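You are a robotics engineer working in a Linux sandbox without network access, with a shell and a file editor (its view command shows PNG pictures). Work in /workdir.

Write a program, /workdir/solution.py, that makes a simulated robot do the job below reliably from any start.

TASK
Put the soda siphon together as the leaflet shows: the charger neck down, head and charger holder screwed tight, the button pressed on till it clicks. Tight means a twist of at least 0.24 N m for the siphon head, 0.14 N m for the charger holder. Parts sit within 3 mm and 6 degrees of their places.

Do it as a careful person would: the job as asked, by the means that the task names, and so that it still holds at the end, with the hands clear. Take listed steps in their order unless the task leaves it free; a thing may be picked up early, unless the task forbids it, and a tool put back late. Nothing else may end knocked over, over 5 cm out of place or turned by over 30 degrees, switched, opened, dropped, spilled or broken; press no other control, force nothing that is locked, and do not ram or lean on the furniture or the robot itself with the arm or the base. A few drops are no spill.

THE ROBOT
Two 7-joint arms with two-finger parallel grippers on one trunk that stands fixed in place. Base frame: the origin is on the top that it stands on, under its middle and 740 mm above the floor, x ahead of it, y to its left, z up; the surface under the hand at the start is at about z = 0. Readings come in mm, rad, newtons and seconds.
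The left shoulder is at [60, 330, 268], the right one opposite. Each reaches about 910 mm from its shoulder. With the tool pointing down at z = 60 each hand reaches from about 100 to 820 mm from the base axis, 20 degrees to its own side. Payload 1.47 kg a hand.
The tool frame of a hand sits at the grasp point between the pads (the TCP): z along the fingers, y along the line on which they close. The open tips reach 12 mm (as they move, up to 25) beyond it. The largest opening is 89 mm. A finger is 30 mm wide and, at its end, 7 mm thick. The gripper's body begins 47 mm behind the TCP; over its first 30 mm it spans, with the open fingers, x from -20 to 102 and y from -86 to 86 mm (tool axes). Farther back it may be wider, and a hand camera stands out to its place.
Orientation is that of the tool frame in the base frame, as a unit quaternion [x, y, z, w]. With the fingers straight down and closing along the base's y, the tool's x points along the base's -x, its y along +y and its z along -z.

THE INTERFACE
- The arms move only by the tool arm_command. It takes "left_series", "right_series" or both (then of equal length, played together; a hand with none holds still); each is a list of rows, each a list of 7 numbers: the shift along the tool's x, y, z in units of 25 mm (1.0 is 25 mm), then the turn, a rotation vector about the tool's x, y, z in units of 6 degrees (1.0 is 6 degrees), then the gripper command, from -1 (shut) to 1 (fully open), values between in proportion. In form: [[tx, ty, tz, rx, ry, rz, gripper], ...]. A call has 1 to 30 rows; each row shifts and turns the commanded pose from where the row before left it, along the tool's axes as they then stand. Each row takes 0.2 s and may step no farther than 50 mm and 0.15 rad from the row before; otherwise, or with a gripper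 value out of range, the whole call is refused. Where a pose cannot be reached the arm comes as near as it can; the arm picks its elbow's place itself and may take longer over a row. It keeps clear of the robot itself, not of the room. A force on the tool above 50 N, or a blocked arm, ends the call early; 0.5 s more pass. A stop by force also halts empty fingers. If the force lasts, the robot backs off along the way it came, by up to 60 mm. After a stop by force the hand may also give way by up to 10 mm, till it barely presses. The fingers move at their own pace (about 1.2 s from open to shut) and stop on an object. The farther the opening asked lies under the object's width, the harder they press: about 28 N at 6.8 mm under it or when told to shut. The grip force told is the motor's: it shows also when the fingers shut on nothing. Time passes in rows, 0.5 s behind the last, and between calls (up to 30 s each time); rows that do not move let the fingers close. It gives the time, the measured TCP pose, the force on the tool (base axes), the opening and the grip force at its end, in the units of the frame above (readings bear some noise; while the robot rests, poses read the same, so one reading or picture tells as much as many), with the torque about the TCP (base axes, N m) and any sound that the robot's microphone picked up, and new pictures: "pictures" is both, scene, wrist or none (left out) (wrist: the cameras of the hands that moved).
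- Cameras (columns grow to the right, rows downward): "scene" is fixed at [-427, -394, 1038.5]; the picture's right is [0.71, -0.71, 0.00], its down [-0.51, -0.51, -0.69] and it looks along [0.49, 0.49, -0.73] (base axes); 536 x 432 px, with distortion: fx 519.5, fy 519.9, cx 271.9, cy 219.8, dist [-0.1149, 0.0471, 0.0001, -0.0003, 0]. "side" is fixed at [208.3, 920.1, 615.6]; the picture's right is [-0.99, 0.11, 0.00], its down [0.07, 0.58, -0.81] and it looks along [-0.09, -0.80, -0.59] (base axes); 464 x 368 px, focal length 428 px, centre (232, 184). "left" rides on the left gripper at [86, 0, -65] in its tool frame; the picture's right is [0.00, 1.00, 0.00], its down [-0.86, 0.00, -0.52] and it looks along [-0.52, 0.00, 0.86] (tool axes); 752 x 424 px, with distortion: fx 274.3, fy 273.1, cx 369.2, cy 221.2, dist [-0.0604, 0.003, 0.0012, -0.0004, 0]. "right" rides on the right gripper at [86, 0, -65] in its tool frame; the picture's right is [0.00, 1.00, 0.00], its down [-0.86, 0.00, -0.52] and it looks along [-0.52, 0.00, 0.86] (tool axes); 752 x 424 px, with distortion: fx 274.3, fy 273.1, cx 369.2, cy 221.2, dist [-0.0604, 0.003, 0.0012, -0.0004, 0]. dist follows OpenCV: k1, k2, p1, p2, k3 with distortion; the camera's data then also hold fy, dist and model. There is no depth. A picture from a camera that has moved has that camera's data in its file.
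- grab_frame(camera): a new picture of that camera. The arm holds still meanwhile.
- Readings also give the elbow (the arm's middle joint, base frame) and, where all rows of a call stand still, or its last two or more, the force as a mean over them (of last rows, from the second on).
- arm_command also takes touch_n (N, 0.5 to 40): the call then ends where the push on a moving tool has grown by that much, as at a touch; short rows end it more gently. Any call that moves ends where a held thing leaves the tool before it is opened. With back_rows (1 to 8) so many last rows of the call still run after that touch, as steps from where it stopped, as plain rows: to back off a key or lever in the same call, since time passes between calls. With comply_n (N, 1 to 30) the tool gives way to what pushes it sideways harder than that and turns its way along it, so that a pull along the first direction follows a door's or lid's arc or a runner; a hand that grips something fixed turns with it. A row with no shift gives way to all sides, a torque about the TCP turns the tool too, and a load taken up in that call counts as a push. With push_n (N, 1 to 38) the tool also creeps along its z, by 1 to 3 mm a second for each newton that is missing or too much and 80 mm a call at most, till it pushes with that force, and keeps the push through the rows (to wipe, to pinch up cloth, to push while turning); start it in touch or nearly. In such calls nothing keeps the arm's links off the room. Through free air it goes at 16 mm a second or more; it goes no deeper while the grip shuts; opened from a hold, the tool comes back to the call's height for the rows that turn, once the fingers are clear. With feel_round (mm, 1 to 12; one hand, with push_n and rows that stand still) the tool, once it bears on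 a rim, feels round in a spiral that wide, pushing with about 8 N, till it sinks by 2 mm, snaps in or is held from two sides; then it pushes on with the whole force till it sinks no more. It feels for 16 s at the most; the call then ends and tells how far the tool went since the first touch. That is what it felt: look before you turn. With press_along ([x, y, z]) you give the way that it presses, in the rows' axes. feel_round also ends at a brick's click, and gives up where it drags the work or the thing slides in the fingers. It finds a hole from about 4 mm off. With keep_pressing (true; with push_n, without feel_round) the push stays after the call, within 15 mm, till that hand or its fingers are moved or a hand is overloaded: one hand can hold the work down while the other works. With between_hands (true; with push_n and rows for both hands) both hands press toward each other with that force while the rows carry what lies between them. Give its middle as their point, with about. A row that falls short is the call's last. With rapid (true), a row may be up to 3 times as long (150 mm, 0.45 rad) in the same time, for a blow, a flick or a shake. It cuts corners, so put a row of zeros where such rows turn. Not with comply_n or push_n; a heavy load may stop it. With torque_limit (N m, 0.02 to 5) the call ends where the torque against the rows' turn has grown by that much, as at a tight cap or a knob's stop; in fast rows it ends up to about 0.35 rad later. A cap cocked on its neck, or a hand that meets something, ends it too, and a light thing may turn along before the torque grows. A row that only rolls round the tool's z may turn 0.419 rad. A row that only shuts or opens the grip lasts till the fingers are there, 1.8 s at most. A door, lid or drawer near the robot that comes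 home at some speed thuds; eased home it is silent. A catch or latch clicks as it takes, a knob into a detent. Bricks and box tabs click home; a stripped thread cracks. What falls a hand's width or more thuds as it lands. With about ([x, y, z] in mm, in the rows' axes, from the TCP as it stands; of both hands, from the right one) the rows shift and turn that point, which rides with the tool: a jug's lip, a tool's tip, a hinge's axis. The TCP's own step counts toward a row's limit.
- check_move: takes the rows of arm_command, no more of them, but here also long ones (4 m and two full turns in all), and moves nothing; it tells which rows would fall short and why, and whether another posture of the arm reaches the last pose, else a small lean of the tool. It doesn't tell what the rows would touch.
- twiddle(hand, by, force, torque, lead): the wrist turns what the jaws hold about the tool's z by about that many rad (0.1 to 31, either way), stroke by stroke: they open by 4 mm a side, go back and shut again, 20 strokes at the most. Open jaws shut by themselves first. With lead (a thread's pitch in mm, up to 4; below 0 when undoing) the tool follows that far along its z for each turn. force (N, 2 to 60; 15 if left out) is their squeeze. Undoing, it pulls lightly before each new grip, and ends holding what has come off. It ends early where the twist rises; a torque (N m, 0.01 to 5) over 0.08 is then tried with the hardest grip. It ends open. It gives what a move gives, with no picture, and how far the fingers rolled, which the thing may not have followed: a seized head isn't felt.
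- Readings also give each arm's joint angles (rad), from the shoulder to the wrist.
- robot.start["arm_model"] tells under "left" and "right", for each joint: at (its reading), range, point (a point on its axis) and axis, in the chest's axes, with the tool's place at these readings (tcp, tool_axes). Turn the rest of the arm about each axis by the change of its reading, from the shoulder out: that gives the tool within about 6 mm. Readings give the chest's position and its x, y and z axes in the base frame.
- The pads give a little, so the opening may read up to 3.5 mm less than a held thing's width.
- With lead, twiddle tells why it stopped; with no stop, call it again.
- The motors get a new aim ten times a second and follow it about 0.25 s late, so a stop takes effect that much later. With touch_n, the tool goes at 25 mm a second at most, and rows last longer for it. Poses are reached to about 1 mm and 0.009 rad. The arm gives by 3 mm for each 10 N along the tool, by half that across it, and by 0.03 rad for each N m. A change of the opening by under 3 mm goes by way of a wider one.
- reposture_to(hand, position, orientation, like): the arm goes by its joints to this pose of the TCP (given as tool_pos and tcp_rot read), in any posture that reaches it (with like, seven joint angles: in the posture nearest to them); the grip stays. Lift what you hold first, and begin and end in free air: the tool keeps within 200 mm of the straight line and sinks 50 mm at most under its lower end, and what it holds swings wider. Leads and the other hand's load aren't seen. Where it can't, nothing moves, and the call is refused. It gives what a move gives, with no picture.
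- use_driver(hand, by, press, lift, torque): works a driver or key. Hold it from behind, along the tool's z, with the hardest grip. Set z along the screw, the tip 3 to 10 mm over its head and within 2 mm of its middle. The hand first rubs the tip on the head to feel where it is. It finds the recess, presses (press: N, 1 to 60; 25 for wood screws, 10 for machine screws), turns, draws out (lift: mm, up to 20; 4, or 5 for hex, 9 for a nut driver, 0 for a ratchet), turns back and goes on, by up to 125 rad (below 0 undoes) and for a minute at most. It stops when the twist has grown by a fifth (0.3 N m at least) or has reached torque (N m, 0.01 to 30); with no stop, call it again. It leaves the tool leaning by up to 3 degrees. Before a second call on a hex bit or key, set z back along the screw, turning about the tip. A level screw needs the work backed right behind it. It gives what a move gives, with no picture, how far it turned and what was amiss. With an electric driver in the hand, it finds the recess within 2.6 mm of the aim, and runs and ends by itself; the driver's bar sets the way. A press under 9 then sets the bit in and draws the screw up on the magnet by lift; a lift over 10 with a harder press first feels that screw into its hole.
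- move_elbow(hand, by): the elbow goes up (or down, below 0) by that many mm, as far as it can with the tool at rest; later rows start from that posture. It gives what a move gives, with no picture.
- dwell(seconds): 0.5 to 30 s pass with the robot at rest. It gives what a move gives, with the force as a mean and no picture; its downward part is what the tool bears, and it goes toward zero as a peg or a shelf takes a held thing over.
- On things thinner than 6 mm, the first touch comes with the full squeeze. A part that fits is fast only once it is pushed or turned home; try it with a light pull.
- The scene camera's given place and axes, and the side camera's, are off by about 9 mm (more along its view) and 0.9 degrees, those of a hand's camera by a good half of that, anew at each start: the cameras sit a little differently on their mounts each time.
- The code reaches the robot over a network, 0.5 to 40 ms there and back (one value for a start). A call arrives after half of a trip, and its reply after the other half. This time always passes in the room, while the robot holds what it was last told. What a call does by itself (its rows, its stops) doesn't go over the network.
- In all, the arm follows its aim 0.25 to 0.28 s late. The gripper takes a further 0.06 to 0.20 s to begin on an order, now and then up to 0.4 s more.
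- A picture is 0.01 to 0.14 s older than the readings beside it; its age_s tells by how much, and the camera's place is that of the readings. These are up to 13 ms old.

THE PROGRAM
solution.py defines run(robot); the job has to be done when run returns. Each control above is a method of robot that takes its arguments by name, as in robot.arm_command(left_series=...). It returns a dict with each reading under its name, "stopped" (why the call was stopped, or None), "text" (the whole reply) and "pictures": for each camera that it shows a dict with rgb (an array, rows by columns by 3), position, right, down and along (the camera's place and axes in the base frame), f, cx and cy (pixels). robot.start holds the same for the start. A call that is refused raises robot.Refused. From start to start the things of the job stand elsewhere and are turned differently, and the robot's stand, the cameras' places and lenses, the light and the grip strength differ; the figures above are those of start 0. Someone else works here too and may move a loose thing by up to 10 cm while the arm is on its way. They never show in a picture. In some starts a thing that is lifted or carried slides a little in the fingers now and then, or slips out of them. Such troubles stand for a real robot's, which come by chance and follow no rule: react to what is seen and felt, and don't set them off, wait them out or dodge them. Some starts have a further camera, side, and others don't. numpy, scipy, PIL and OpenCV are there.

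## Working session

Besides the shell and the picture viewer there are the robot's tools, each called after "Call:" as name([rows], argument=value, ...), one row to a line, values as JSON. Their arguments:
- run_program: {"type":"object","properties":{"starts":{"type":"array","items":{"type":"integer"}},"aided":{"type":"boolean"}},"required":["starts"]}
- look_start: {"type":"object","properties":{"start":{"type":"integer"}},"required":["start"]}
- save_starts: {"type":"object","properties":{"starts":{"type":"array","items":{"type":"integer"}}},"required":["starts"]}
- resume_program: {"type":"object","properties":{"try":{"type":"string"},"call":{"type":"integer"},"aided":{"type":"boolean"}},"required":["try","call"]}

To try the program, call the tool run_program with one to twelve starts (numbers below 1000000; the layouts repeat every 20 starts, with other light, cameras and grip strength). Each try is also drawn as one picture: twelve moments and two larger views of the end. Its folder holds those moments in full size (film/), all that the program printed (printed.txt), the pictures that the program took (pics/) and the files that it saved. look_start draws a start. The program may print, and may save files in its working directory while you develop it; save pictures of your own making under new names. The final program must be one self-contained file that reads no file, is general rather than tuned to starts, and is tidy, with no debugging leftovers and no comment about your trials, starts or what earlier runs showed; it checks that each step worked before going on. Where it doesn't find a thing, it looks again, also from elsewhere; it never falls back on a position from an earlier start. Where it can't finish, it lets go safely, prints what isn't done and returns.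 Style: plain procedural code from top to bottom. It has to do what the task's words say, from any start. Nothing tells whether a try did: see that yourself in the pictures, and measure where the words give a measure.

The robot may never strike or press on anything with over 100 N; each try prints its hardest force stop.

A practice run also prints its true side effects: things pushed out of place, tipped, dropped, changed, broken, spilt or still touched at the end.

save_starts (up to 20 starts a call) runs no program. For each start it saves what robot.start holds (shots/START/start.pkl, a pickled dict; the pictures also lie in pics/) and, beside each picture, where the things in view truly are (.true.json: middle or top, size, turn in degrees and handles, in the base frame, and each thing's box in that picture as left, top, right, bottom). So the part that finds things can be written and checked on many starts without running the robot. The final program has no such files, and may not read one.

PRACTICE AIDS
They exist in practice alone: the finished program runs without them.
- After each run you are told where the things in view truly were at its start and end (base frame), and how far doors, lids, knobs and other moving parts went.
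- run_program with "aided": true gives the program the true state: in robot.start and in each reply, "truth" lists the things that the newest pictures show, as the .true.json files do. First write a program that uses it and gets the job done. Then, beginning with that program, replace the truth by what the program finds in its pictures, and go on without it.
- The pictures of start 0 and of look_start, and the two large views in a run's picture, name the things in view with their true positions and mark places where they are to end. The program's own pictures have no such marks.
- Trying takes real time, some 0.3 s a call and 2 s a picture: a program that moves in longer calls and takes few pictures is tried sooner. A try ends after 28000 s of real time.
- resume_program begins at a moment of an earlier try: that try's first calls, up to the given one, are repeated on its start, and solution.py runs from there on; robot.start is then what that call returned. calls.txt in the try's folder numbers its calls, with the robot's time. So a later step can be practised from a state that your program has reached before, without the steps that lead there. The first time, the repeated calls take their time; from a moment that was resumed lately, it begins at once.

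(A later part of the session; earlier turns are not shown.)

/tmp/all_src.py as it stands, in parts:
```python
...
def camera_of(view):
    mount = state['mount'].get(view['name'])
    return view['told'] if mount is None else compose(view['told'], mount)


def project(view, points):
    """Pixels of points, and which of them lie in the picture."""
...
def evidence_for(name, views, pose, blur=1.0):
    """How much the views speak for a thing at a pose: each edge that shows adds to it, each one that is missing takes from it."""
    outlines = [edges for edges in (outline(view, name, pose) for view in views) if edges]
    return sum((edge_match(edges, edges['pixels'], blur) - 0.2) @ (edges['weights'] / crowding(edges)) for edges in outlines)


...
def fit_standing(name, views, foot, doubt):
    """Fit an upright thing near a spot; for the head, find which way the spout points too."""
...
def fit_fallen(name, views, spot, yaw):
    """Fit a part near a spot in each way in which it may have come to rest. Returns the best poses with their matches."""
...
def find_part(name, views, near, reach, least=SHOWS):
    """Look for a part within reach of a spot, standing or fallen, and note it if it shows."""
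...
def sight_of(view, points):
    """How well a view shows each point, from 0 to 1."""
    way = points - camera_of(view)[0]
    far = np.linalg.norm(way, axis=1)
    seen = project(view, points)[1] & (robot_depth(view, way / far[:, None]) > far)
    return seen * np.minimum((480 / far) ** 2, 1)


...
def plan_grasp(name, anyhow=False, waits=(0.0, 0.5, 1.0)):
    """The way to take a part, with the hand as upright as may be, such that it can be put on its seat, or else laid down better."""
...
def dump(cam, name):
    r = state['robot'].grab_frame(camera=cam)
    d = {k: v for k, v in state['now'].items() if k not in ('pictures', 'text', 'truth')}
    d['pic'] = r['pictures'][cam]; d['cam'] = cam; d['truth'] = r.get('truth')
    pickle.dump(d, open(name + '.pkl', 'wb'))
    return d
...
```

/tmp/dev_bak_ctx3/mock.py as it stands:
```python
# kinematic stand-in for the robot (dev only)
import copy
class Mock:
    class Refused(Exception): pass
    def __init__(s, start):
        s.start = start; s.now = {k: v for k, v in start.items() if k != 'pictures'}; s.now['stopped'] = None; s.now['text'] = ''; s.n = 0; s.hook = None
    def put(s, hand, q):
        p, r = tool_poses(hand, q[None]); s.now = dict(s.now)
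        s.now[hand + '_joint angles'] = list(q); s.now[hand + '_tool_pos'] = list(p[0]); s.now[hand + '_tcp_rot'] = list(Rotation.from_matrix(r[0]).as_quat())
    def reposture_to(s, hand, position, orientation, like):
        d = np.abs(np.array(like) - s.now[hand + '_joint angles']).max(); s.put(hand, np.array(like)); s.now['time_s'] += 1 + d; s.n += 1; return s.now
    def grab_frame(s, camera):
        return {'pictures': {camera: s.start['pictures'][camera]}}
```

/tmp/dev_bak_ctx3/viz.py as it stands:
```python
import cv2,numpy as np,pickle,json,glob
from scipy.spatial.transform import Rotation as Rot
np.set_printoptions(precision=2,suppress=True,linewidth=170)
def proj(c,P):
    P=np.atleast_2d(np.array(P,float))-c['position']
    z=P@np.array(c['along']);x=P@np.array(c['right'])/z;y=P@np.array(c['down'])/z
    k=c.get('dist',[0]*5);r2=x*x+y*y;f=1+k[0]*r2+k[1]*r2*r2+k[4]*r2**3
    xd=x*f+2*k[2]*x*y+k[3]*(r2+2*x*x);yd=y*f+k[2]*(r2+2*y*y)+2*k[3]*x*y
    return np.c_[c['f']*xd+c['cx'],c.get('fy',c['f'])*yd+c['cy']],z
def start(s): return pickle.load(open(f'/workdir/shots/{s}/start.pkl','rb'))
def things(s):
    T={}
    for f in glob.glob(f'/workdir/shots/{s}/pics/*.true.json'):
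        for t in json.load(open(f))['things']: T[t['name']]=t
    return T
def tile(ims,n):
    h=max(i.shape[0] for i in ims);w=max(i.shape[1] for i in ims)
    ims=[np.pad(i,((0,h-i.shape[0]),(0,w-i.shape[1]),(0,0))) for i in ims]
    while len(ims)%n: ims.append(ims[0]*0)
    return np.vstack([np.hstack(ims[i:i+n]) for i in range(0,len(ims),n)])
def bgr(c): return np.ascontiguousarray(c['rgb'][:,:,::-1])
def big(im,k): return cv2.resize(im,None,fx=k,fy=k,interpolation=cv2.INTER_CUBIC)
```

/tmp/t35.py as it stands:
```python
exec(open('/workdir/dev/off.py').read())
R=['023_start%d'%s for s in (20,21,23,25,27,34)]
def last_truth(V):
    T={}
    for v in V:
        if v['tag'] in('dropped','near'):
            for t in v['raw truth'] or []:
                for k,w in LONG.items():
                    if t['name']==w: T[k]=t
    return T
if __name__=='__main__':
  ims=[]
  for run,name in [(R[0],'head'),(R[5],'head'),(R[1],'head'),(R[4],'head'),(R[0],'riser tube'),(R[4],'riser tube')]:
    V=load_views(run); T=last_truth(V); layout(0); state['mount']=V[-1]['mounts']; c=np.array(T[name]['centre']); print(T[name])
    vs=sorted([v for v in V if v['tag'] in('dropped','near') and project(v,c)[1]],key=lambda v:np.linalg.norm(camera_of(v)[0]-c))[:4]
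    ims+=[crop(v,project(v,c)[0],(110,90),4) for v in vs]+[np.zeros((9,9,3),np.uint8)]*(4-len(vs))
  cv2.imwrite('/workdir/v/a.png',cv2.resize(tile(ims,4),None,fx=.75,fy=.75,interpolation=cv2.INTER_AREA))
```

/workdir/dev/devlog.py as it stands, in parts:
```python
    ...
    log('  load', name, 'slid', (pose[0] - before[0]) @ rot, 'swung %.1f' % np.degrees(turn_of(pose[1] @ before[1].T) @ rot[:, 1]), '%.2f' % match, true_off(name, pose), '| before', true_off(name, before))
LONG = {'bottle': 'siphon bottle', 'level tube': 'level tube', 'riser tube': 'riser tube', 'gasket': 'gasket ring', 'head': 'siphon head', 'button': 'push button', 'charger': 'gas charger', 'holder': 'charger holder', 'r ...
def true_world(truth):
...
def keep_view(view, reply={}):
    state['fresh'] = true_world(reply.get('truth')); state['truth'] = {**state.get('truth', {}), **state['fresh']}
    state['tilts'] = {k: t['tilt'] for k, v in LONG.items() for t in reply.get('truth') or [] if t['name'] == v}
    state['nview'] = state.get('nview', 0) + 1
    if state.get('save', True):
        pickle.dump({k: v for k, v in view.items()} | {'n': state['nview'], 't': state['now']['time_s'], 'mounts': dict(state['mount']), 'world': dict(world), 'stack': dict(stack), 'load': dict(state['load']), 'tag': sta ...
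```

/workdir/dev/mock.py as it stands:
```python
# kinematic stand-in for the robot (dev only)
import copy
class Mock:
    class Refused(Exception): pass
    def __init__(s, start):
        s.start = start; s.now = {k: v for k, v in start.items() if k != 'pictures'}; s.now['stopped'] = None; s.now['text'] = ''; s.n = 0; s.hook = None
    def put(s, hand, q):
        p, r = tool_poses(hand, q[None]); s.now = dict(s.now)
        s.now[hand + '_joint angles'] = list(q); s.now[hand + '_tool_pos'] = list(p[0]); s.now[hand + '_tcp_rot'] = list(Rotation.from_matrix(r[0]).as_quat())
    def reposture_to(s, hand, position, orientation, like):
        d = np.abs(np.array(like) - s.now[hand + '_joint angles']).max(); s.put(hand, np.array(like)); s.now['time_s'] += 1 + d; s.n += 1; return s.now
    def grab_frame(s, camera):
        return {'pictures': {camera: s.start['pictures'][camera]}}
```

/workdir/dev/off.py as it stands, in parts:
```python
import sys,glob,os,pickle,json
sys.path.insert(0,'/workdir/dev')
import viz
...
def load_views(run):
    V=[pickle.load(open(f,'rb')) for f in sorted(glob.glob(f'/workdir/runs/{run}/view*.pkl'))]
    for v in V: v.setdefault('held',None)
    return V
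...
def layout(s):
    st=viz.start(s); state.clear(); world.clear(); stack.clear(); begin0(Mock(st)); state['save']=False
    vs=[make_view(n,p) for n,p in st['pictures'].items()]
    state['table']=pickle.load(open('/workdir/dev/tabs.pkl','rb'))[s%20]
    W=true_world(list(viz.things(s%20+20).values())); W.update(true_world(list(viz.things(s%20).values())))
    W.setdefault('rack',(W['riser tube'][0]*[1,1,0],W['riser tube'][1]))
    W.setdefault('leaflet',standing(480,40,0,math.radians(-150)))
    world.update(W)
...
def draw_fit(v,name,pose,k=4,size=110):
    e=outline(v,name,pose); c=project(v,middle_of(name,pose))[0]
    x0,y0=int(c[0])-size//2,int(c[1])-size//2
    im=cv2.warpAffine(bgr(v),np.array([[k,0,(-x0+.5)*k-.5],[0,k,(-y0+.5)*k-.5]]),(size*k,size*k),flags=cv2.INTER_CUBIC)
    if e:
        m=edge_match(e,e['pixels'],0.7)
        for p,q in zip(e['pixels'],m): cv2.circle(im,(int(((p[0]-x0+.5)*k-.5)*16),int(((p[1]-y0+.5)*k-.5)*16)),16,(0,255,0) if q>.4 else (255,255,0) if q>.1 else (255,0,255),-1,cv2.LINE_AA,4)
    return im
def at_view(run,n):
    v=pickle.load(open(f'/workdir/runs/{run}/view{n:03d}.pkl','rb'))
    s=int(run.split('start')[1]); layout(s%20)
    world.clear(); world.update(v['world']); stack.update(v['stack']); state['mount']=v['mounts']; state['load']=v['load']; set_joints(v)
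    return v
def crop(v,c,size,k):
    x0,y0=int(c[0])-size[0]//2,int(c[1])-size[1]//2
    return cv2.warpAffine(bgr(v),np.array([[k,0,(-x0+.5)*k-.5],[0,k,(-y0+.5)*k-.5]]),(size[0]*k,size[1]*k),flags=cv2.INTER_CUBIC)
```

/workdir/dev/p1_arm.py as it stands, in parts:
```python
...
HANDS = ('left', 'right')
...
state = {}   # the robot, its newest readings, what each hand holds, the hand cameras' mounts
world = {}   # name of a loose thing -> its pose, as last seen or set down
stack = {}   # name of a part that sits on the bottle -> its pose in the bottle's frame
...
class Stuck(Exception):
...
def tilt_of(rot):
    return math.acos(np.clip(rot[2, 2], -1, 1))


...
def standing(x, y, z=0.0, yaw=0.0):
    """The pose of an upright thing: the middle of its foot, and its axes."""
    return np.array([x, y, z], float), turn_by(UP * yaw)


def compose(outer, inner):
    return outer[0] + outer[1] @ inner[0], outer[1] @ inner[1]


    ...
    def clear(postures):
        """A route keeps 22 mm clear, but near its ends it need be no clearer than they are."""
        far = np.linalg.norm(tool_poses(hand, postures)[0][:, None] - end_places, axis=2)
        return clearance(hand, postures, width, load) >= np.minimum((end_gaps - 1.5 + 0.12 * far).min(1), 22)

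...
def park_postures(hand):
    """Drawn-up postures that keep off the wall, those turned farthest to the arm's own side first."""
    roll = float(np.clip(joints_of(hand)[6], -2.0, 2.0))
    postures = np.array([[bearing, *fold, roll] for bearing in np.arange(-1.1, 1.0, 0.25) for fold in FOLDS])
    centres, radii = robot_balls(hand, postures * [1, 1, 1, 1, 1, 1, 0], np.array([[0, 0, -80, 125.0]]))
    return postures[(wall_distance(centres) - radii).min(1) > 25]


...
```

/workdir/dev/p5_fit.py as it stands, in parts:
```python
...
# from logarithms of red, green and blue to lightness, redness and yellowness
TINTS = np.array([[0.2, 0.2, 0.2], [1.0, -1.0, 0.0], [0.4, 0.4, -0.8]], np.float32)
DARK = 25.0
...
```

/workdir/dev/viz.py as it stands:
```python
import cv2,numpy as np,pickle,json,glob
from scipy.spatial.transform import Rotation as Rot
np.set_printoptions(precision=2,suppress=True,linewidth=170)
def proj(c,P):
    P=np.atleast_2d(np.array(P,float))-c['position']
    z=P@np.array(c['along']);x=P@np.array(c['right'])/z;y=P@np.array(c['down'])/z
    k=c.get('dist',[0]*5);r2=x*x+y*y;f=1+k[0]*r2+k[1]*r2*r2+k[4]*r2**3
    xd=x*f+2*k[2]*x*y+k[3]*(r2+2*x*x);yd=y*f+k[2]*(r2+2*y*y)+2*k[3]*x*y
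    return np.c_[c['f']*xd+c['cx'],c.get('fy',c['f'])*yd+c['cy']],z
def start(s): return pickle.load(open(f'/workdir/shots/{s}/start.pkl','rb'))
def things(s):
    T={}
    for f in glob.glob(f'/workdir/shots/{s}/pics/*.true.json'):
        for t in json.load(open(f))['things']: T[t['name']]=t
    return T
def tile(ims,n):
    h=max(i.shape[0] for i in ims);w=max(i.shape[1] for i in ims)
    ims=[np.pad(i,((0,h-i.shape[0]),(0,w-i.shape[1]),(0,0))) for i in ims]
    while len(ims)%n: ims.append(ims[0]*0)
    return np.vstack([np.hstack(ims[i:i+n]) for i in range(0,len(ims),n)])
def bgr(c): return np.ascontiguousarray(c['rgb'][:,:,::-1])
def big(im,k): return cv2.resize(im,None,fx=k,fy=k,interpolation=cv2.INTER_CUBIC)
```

```bash
cd /workdir; (timeout 550 python /tmp/t45.py 012 > /tmp/o45a.txt 2>&1 &) ; timeout 550 python /tmp/t45.py 345 > /tmp/o45b.txt 2>&1; sleep 5; cat /tmp/o45a.txt /tmp/o45b.txt | cut -c1-190
```

```text
20 level t 81 FOUND [1. 3. 2.] t81 9s [((0.42), 3, 81, 28), ((0.42), 3, 81, 28), ((0.2), 13, 81, 1)] bad [((0.15), 179, 81, -7)]
[0] rack 991 [-1.3   8.67  0.  ] 0.6202436183282396
20 riser t 86 FOUND [-1.  1.  4.] t86 4s [((0.4), 4, 86, 57), ((0.26), 4, 86, 25)] bad [((0.21), 278, 86, 1)]
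20 gaske t 0 FOUND [-1.  1.  0.] t0 2s [((0.75), 1, 0, 99), ((0.27), 12, 90, 13), ((0.27), 12, 90, 13)] bad []
20 charg t 90 FOUND [ 0.  2. -0.] t90 2s [((0.66), 2, 90, 76), ((0.55), 2, 90, 60)] bad [((0.16), 27, 0, -1)]
20 head t 90 FOUND [-33.  12.   6.] t88 29s [] bad [((0.46), 43, 120, 26)]
20 butto t 0 FOUND [-0.  1. -0.] t0 3s [((0.72), 1, 0, 47), ((0.53), 2, 180, 36), ((0.52), 2, 90, 30)] bad [((0.32), 304, 0, 9)]
20 holde t 0 FOUND [1. 1. 0.] t0 8s [((0.55), 1, 0, 59), ((0.24), 6, 180, 2)] bad [((0.18), 19, 90, -2)]
21 level t 81 FOUND [2. 2. 2.] t81 8s [((0.58), 4, 81, 52), ((0.58), 4, 81, 52), ((0.56), 4, 81, 49)] bad [((0.28), 249, 81, 0)]
[0] rack 989 [-0.69  3.78  0.  ] 0.5917214940999268
21 riser t 86 FOUND [-1. -1.  4.] t86 4s [((0.44), 4, 86, 74), ((0.28), 4, 86, 35)] bad [((0.3), 125, 86, 4)]
21 gaske t 0 FOUND [0. 1. 0.] t0 3s [((0.75), 1, 0, 93)] bad [((0.26), 15, 90, 11)]
21 charg t 90 FOUND [ 0. -1. -0.] t90 2s [((0.67), 1, 90, 78), ((0.55), 1, 90, 62)] bad [((0.27), 147, 90, 8)]
21 head t 90 FOUND [-13.   4.   7.] t90 31s [] bad [((0.55), 16, 90, 126)]
21 butto t 89 FOUND [-0. -0.  0.] t90 4s [((0.61), 0, 90, 17), ((0.59), 1, 90, 13), ((0.56), 2, 0, 13)] bad [((0.34), 163, 90, 10)]
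21 holde t 90 FOUND [1. 2. 0.] t90 8s [((0.56), 2, 90, 78), ((0.51), 3, 90, 67)] bad [((0.47), 207, 180, 17)]
23 level t 180 FOUND [ 0. -1. -0.] t180 12s [((0.58), 1, 180, 56), ((0.23), 5, 0, 6), ((0.18), 5, 81, -9)] bad [((0.1), 249, 81, -11)]
[0] rack 575 [2.87 0.1  0.  ] 0.22573610742558023
23 riser t 86 FOUND [ 1. -2.  4.] t86 5s [((0.49), 4, 86, 92), ((0.33), 5, 86, 47)] bad [((0.11), 187, 86, -35)]
23 gaske t 0 FOUND [1. 0. 0.] t0 3s [((0.74), 1, 0, 101)] bad [((0.33), 15, 90, 18)]
23 charg t 90 FOUND [-1. -1. -0.] t90 2s [((0.65), 2, 90, 82), ((0.52), 2, 90, 62)] bad [((0.17), 30, 0, -1)]
23 head t 0 FOUND [-7.  1. -0.] t0 46s [((0.56), 7, 0, 148)] bad [((0.21), 26, 90, -4)]
23 butto t 0 FOUND [ 1.  1. -0.] t0 2s [((0.73), 1, 0, 41), ((0.56), 2, 180, 33), ((0.55), 2, 90, 29)] bad []
23 holde t 0 FOUND [-0.  1.  0.] t0 9s [((0.55), 1, 0, 63), ((0.22), 6, 180, 0)] bad [((0.18), 25, 90, -1)]
25 level t 180 FOUND [ 0.  0. -0.] t180 6s [((0.58), 1, 180, 62), ((0.25), 4, 81, -3), ((0.18), 9, 81, 0)] bad [((0.05), 248, 0, -26)]
[0] rack 968 [-2.14  3.32  0.  ] 0.7703626820709218
25 riser t 86 FOUND [ 1. -1.  4.] t86 4s [((0.48), 4, 86, 80), ((0.23), 5, 86, 22)] bad [((0.31), 258, 86, 4)]
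25 gaske t 180 FOUND [ 1. -1.  0.] t0 2s [((0.76), 1, 0, 106), ((0.26), 14, 90, 10), ((0.25), 13, 90, 9)] bad []
25 charg t 90 FOUND [ 1. -1. -0.] t90 1s [((0.67), 1, 90, 81), ((0.49), 1, 90, 54)] bad [((0.32), 32, 0, 20)]
25 head t 0 FOUND [-4. -3. -0.] t0 38s [((0.64), 5, 0, 197), ((0.3), 14, 90, 29)] bad [((0.28), 24, 90, 22)]
25 butto t 0 FOUND [ 0.  0. -0.] t0 5s [((0.74), 0, 0, 48), ((0.55), 2, 90, 32), ((0.55), 1, 180, 38)] bad [((0.49), 293, 90, 17)]
25 holde t 90 FOUND [-2.  2.  0.] t90 6s [((0.61), 3, 90, 58), ((0.5), 2, 90, 40)] bad [((0.45), 27, 90, 23)]
27 level t 81 FOUND [-1.  3.  3.] t81 8s [((0.52), 4, 81, 50), ((0.52), 4, 81, 50), ((0.21), 6, 81, 4)] bad [((0.23), 159, 81, 5)]
[0] rack 847 [0.74 6.14 0.  ] 0.5982987750788732
27 riser t 86 FOUND [-1.  1.  4.] t86 5s [((0.42), 4, 86, 64), ((0.25), 5, 86, 25)] bad [((0.12), 70, 86, -22)]
27 gaske t 0 FOUND [ 0. -0.  0.] t0 2s [((0.73), 0, 0, 89), ((0.33), 13, 90, 21), ((0.32), 13, 90, 20)] bad [((0.23), 186, 90, 2)]
27 charg t 90 FOUND [-0.  1. -0.] t90 2s [((0.63), 1, 90, 74), ((0.51), 1, 90, 54)] bad [((0.12), 23, 0, -6)]
27 head t 92 FOUND [-8. -2.  5.] t90 18s [((0.56), 10, 90, 58)] bad [((0.41), 32, 90, 15)]
27 butto t 0 FOUND [ 2.  1. -0.] t0 3s [((0.59), 2, 0, 27), ((0.53), 3, 90, 21), ((0.5), 2, 90, 20)] bad []
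27 holde t 90 FOUND [1. 1. 0.] t90 10s [((0.52), 1, 90, 71), ((0.48), 2, 90, 63)] bad [((0.4), 25, 90, 46)]
34 level t 81 FOUND [-2.  1.  2.] t81 12s [((0.52), 3, 81, 45), ((0.51), 3, 81, 45), ((0.5), 3, 81, 43)] bad [((0.21), 291, 81, 0)]
[0] rack 674 [2.79 4.14 0.  ] 0.4543329803383038
34 riser t 86 FOUND [-2.  0.  4.] t86 5s [((0.49), 5, 86, 73), ((0.23), 6, 86, 16)] bad [((0.31), 177, 86, 19)]
34 gaske t 0 FOUND [ 0. -0.  0.] t0 5s [((0.66), 0, 0, 77), ((0.25), 12, 90, 10), ((0.22), 12, 90, 8)] bad [((0.25), 178, 90, 1)]
34 charg t 90 FOUND [ 0. -1. -0.] t90 3s [((0.63), 1, 90, 70), ((0.54), 1, 90, 56)] bad [((0.31), 211, 90, 9)]
34 head t 139 FOUND [-28. -12.  16.] t148 58s [((0.2), 10, 90, -1)] bad [((0.48), 34, 148, 51)]
34 butto t 180 FOUND [ 0.  0. -1.] t180 2s [((0.63), 1, 0, 35), ((0.58), 1, 180, 40), ((0.53), 2, 90, 28)] bad []
34 holde t 90 FOUND [ 1. -0.  0.] t90 7s [((0.52), 1, 90, 70), ((0.52), 1, 90, 68)] bad [((0.4), 24, 90, 43)]
```

```bash
cd /workdir; cat > /tmp/t58.py <<'E'
exec(open('/tmp/t35.py').read().split("if __name__")[0])
log_found=lambda *a:None
import cProfile,pstats
ims=[]
for i in map(int,sys.argv[1]):
  run=R[i]; V=load_views(run); T=last_truth(V); layout(int(run[-2:])%20); state['mount']=V[-1]['mounts']
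  W={k:v for k,v in V[-1]['world'].items() if k in('leaflet','rack','bottle')}
  vs=[v for v in V if v['tag']=='dropped']; name='head'
  world.clear(); world.update(W); c=np.array(T[name]['centre'])
  near=c+[60,-40,0]
  use=sorted(vs,key=lambda v:-sight_of(v,c[None])[0])[:4]
  pr=cProfile.Profile(); pr.enable()
  t0=time.time(); find_part(name,use,near,250); pr.disable()
  p=world[name]; print(run,T[name]['tilt'],compose(p,standing(27.5,0,35))[0]-c,np.degrees(tilt_of(p[1])),'%.0fs'%(time.time()-t0))
  ims.append(np.vstack([draw_fit(v,name,p,3) for v in use[:3]]))
pstats.Stats(pr).sort_stats('cumtime').print_stats(14)
cv2.imwrite('/workdir/v/a.png',np.hstack(ims))
E
python /tmp/t58.py 0145 2>&1 | cut -c1-150
```

```text
023_start20 90 [-23.59  15.66  18.38] 82.8229428437519 45s
023_start21 90 [ 1.29 -0.06 -0.32] 89.99999999999999 45s
023_start27 92 [ 2.04 -0.32 -2.32] 89.99999999999999 24s
023_start34 139 [-32.83 -31.35  -0.74] 136.0767707082242 71s
         13433793 function calls (13395355 primitive calls) in 70.996 seconds

   Ordered by: cumulative time
   List reduced from 306 to 14 due to restriction <14>

   ncalls  tottime  percall  cumtime  percall filename:lineno(function)
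        1    0.003    0.003   70.996   70.996 /tmp/all_src.py:1315(find_part)
     1593    1.375    0.001   52.896    0.033 /tmp/all_src.py:1000(outline)
        1    0.013    0.013   51.053   51.053 /tmp/all_src.py:1303(fit_leaning)
      382    0.012    0.000   40.869    0.107 /tmp/all_src.py:1169(evidence_for)
        7    0.001    0.000   40.573    5.796 {method 'sort' of 'list' objects}
     1529    0.049    0.000   38.418    0.025 /tmp/all_src.py:1171(<genexpr>)
      333    0.010    0.000   35.566    0.107 /tmp/all_src.py:1309(<lambda>)
       98    0.259    0.003   28.829    0.294 /tmp/all_src.py:1056(fit_pose)
     9558    6.468    0.001   26.670    0.003 /tmp/all_src.py:945(edges_of)
     1593    0.352    0.000   18.762    0.012 /tmp/all_src.py:937(cast)
    18152   10.663    0.001   17.921    0.001 /tmp/all_src.py:915(cast_on)
        2    0.003    0.001   17.654    8.827 /tmp/all_src.py:1290(fit_fallen)
     1184    0.044    0.000   15.799    0.013 {built-in method builtins.sum}
      586    0.017    0.000   14.544    0.025 /tmp/all_src.py:1064(<genexpr>)
```

View /workdir/v/a.png

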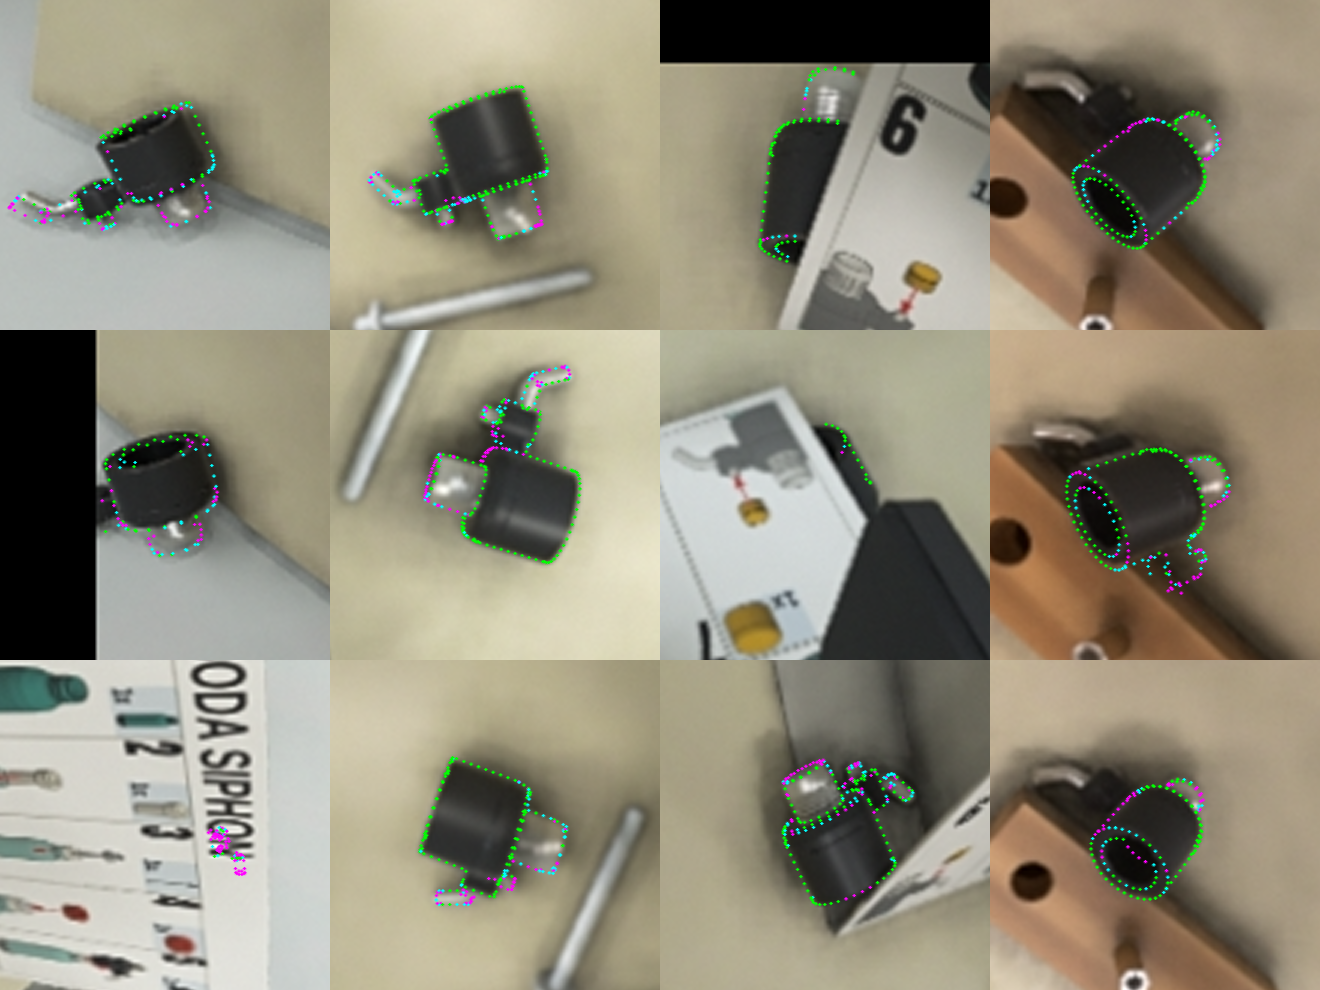

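```bash
cd /workdir; cat > /tmp/t59.py <<'E'
import sys; sys.path.insert(0,'/workdir/dev')
exec(open('/workdir/dev/off.py').read())
log_found=lambda *a:None
ims=[]
for run,ns in (('026_start35',range(33,44)),('026_start37',range(37,47))):
    for n in ns:
        v=at_view(run,n); t=[t for t in v['raw truth'] or [] if t['name']=='push button']
        if not t or v['name'] not in HANDS or v.get('held'): print(run,n,'-',v.get('held') and v['held'][0]); continue
        c=np.array(t[0]['centre']); world.pop('button',None)
        if not project(v,c[None])[1][0]: continue
        far=np.linalg.norm(camera_of(v)[0]-c)
        spot=c*[1,1,0]+[1,-1,0]
        fits=[fit_standing('button',[v],spot,3.0)]+fit_fallen('button',[v],spot,0.0)
        print(run,n,'far %.0f'%far,'tilt',t[0]['tilt'],[(round(np.degrees(tilt_of(p[1]))),round(m,2),round(evidence_for('button',[v],p),1),round(np.degrees(math.atan2(p[1][1,2],p[1][0,2])))) for p,m in fits].__repr__().replace('np.float64','').replace('np.float32',''))
        if far<300 and len(ims)<4: ims.append(np.vstack([crop(v,project(v,c)[0],(60,60),5)]+[draw_fit(v,'button',p,5,60) for p,m in fits[:2]]))
cv2.imwrite('/workdir/v/a.png',np.hstack(ims))
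E
python /tmp/t59.py
```

```text
026_start35 33 far 160 tilt 0 [(0, (0.75), (32.9), 0), (90, (0.63), (26.0), 24), (90, (0.54), (22.7), -155), (90, (0.62), (25.8), 18), (180, (0.65), (30.0), 0)]
026_start35 34 - button
026_start35 35 far 473 tilt 89 [(0, (0.67), (10.7), 0), (90, (0.56), (9.1), 66), (90, (0.57), (9.1), -94), (90, (0.55), (9.0), -115), (180, (0.49), (7.6), 0)]
026_start35 36 far 455 tilt 89 [(0, (0.65), (11.6), 0), (90, (0.6), (9.4), 68), (90, (0.59), (9.3), -111), (90, (0.6), (9.3), -99), (180, (0.51), (8.8), 0)]
026_start35 37 far 463 tilt 89 [(0, (0.65), (11.7), 0), (90, (0.59), (10.7), -94), (90, (0.58), (10.8), 68), (90, (0.59), (10.7), 84), (180, (0.49), (8.5), 0)]
026_start35 38 far 427 tilt 89 [(0, (0.64), (11.8), 0), (90, (0.59), (10.9), 71), (90, (0.57), (10.6), -111), (90, (0.56), (10.3), 83), (180, (0.48), (8.3), 0)]
026_start35 39 far 427 tilt 89 [(0, (0.63), (11.7), 0), (90, (0.57), (9.9), 82), (90, (0.56), (10.0), 154), (90, (0.55), (9.5), -95), (180, (0.49), (9.0), 0)]
026_start35 40 far 179 tilt 89 [(0, (0.49), (15.0), 0), (90, (0.69), (26.0), -104), (90, (0.64), (25.1), 75), (90, (0.65), (24.5), 76), (180, (0.41), (11.8), 0)]
026_start35 41 - button
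026_start35 42 - button
026_start35 43 - button
026_start37 37 - button
026_start37 38 far 483 tilt 86 [(0, (0.64), (10.9), 0), (90, (0.58), (8.6), 55), (90, (0.57), (8.5), -126), (90, (0.56), (8.1), -140), (180, (0.48), (7.8), 0)]
026_start37 39 far 440 tilt 86 [(0, (0.63), (10.9), 0), (90, (0.6), (10.4), -125), (90, (0.57), (9.9), 55), (90, (0.61), (9.8), 44), (180, (0.46), (7.9), 0)]
026_start37 40 far 456 tilt 86 [(0, (0.68), (10.1), 0), (90, (0.61), (9.4), 54), (90, (0.58), (9.0), -125), (90, (0.6), (8.8), 41), (180, (0.51), (7.4), 0)]
026_start37 41 far 438 tilt 86 [(0, (0.59), (10.8), 0), (90, (0.57), (10.1), 55), (90, (0.58), (10.1), -124), (90, (0.55), (9.9), 125), (180, (0.45), (8.0), 0)]
026_start37 42 far 459 tilt 86 [(0, (0.6), (10.3), 0), (90, (0.55), (9.7), 126), (90, (0.6), (8.9), -125), (90, (0.54), (9.4), 144), (180, (0.46), (7.9), 0)]
026_start37 43 far 182 tilt 86 [(0, (0.5), (14.5), 0), (90, (0.72), (27.4), -131), (90, (0.63), (24.8), 50), (90, (0.72), (27.5), -132), (180, (0.37), (10.4), 0)]
026_start37 44 - button
026_start37 45 - button
026_start37 46 - button
```

View /workdir/v/a.png

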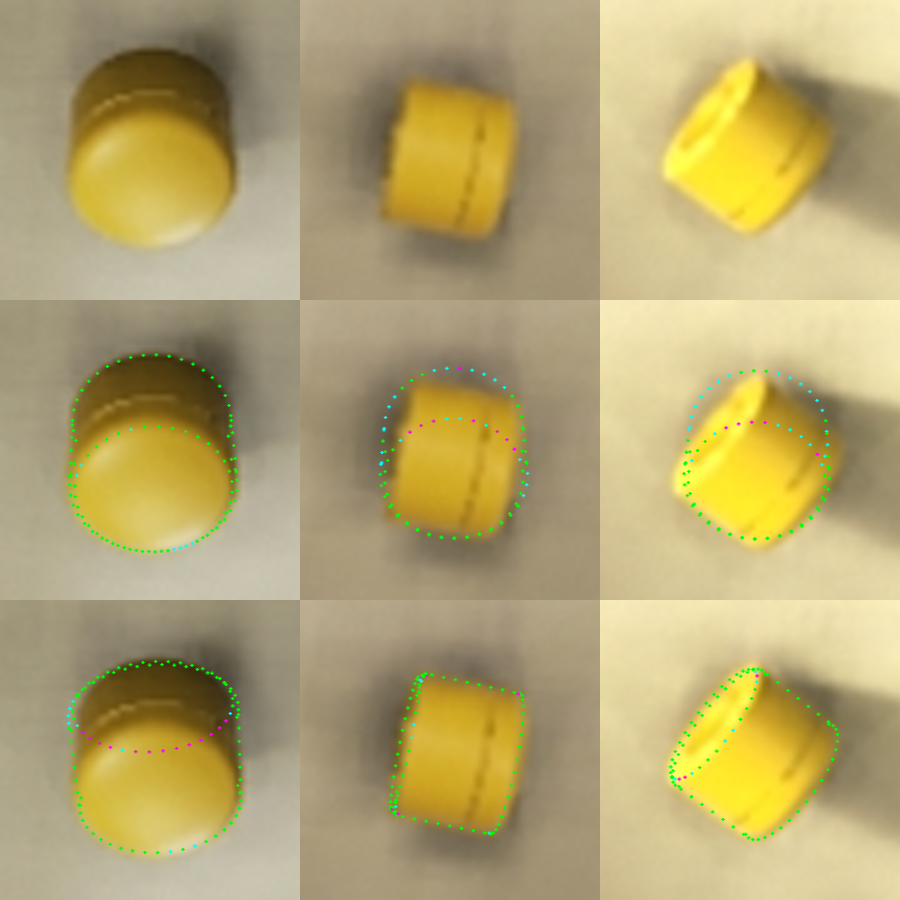

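```bash
cd /workdir; cat /tmp/t54.py; (timeout 500 python /tmp/t54.py 11 > /tmp/o54.txt 2>&1 &); ls runs/026_start39/view*.pkl | tail -3; tail -25 runs/026_start39/printed.txt | cut -c1-220; sleep 120; cat /tmp/o54.txt | cut -c1-300
```

```text
import sys; sys.path.insert(0,'/workdir/dev')
exec(open('/workdir/dev/off.py').read())
log=lambda *a:None
fr=find_route; stats=[]
def find_route(hand,goal,w,l):
    t=time.time(); r=fr(hand,goal,w,l); stats.append('%s/%.1f/%.0fs'%(len(r),route_length([joints_of(hand)]+r),time.time()-t) if r else 'NONE %.0fs'%(time.time()-t)); return r
in_reach=lambda *a:True
set_fingers=lambda h,w:state['now'].__setitem__(h+'_opening',w)
def go(h,q): state['robot'].now=state['now']; state['robot'].put(h,q); state['now']=state['robot'].now
rp=Mock.reposture_to
def rp2(s,**k): s.now=dict(state['now'],stopped=None,text=''); return rp(s,**k)
Mock.reposture_to=rp2
for s in map(int,sys.argv[1:]):
    layout(s); state['now']=dict(state['robot'].now); state['now']['text']=''
    for h in HANDS: go(h,park_postures(h)[0])
    t0=time.time(); choose_site(); print('== layout',s,'site',state['site'],'%.0fs'%(time.time()-t0),flush=True)
    for name in (['bottle'] if state['site'] is not None else [])+list(ORDER):
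        stats.clear(); t0=time.time()
        try:
            way=set_out(plan_fetching,name); state['tried'].clear(); h=way['hand']
            grip=compose(invert(way['path'][-1]),world.pop(name)); state['load'][h]=name,grip; state['now'][h+'_opening']=way['part']
            txt='%s r%.0f lean %.2f'%(h[0],way['rating'],lean_in(grip))
            w2=set_out(plan_placing,name,h,grip); state['tried'].clear(); state['load'][h]=None
            go(h,w2['postures'][1]+0)
            if name=='bottle': world[name]=standing(*state['site']); state['site']=None
            else: stack[name]=standing(*SEAT[name][0])
            go(h,w2['postures'][0])
            if name in THREAD:
                w3=set_out(plan_screwing,name); state['tried'].clear(); txt+=' screw %s r%.0f'%(w3['hand'][0],w3['rating'])
                if w3['hold']:
                    w4=set_out(plan_hold,other_hand(w3['hand']),w3['postures'][1]); state['tried'].clear(); txt+=' hold'
                state['tight'].append(name)
        except Trouble as e:
            txt='TROUBLE'; world.pop(name,None); stack[name]=standing(*SEAT[name][0]); state['load']=dict.fromkeys(HANDS)
        print('  ',name,txt,' '.join(stats),'%.0fs'%(time.time()-t0),flush=True)
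runs/026_start39/view045.pkl
runs/026_start39/view046.pkl
runs/026_start39/view047.pkl
Trouble: the arms found no way there.
[448] ^
Trouble: the arms found no way there.
[448] ^
Trouble: the arms found no way there.
[448] ^
Trouble: the arms found no way there.
[448] ^
Trouble: the arms found no way there.
[448] ^
Trouble: the arms found no way there.
[448] ^
Trouble: the arms found no way there.
[448] ^
Trouble: the arms found no way there.
[448] ^
Trouble: the arms found no way there.
[448] ^
Trouble: the arms found no way there.
[448] ^
Trouble: the arms found no way there.
[448] ^
Trouble: the arms found no way there.
[448] ^
Stopped, because too much went wrong with the head. Not done: head, button, charger, holder.
== layout 11 site None 22s
   level tube l r27 lean -0.00 1/1.0/0s 1/1.8/0s 0s
   riser tube l r29 lean -0.00 1/1.9/0s 1/1.7/0s 0s
   gasket l r22 lean -0.00 1/1.3/0s 1/1.6/0s 1s
   head r r-1 lean 1.05 screw l r17 hold 1/2.0/0s 2/2.7/1s 3/4.4/1s 1/2.0/0s 1/1.5/0s 1/2.1/0s 6s
   button l r22 lean -0.00 1/2.1/0s 2/1.7/1s 2/1.0/0s 1s
   charger l r16 lean 0.25 1/1.3/0s 2/1.7/0s 1s
   holder l r10 lean 0.50 screw l r20 hold 2/1.1/0s 2/1.3/0s 2/1.7/0s 1/2.1/0s 2s
```

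```bash
cd /workdir; cat > /tmp/t60.py <<'E'
import sys; sys.path.insert(0,'/workdir/dev')
exec(open('/workdir/dev/off.py').read())
import cProfile,pstats
v=at_view('026_start39',47); print({k:p[0].round() for k,p in world.items()}, stack.keys())
t=[t for t in v['raw truth'] or [] if t['name']=='siphon head']; print(t)
V=load_views('026_start39')[-5:]
world.pop('head',None); find_part('head',V,np.array([86,-81,0.]),200); print(world['head'])
pickle.dump((dict(world),dict(stack)),open('/tmp/w39.pkl','wb'))
for h in HANDS: state['robot'].put(h,park_postures(h)[0]); state['now']=state['robot'].now
state['load']=dict.fromkeys(HANDS)
pr=cProfile.Profile(); pr.enable()
for anyhow in (False,True):
    t0=time.time(); way=plan_grasp('head',anyhow); print(anyhow,way and (way['hand'],way['rating'],way['part'],way['path'][-1][1][:,2]),time.time()-t0)
pr.disable(); pstats.Stats(pr).sort_stats('cumtime').print_stats(8)
cv2.imwrite('/workdir/v/a.png',np.hstack([draw_fit(v,'head',world['head'],3,130) for v in V[:4]]))
E
python /tmp/t60.py | cut -c1-200
```

```text
{'leaflet': array([499.,   8.,   0.]), 'rack': array([454., 434.,   0.]), 'charger': array([492., 276.,   0.]), 'button': array([294., 281.,   0.]), 'holder': array([-136.,   71.,    0.]), 'bottle': a
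[{'name': 'siphon head', 'centre': [48.0, -61.0, 18.0], 'size': [106.0, 51.0, 70.0], 'yaw': -153.0, 'tilt': 90, 'foot_top_z': [-21.0, 57.0]}]
[0] found head [ 85.92 -80.64  25.3 ] 0.57 
(array([ 85.92, -80.64,  25.3 ]), array([[-0.86, -0.25, -0.45],
       [-0.43, -0.12,  0.89],
       [-0.28,  0.96,  0.  ]]))
False None 0.8621120452880859
True ('left', np.float64(21.3125), 50.59941482543945, array([-0.39,  0.78, -0.5 ])) 25.63353991508484
         499524 function calls (499521 primitive calls) in 26.496 seconds

   Ordered by: cumulative time
   List reduced from 234 to 8 due to restriction <8>

   ncalls  tottime  percall  cumtime  percall filename:lineno(function)
        2    0.002    0.001   26.496   13.248 /tmp/all_src.py:1597(plan_grasp)
       18    0.001    0.000   25.102    1.395 /tmp/all_src.py:1524(grips_on)
       82    0.015    0.000   25.094    0.306 /tmp/all_src.py:1531(<genexpr>)
       64   20.968    0.328   25.080    0.392 /tmp/all_src.py:1489(pinch)
      906    0.002    0.000    2.512    0.003 {method 'clip' of 'numpy.ndarray' objects}
```

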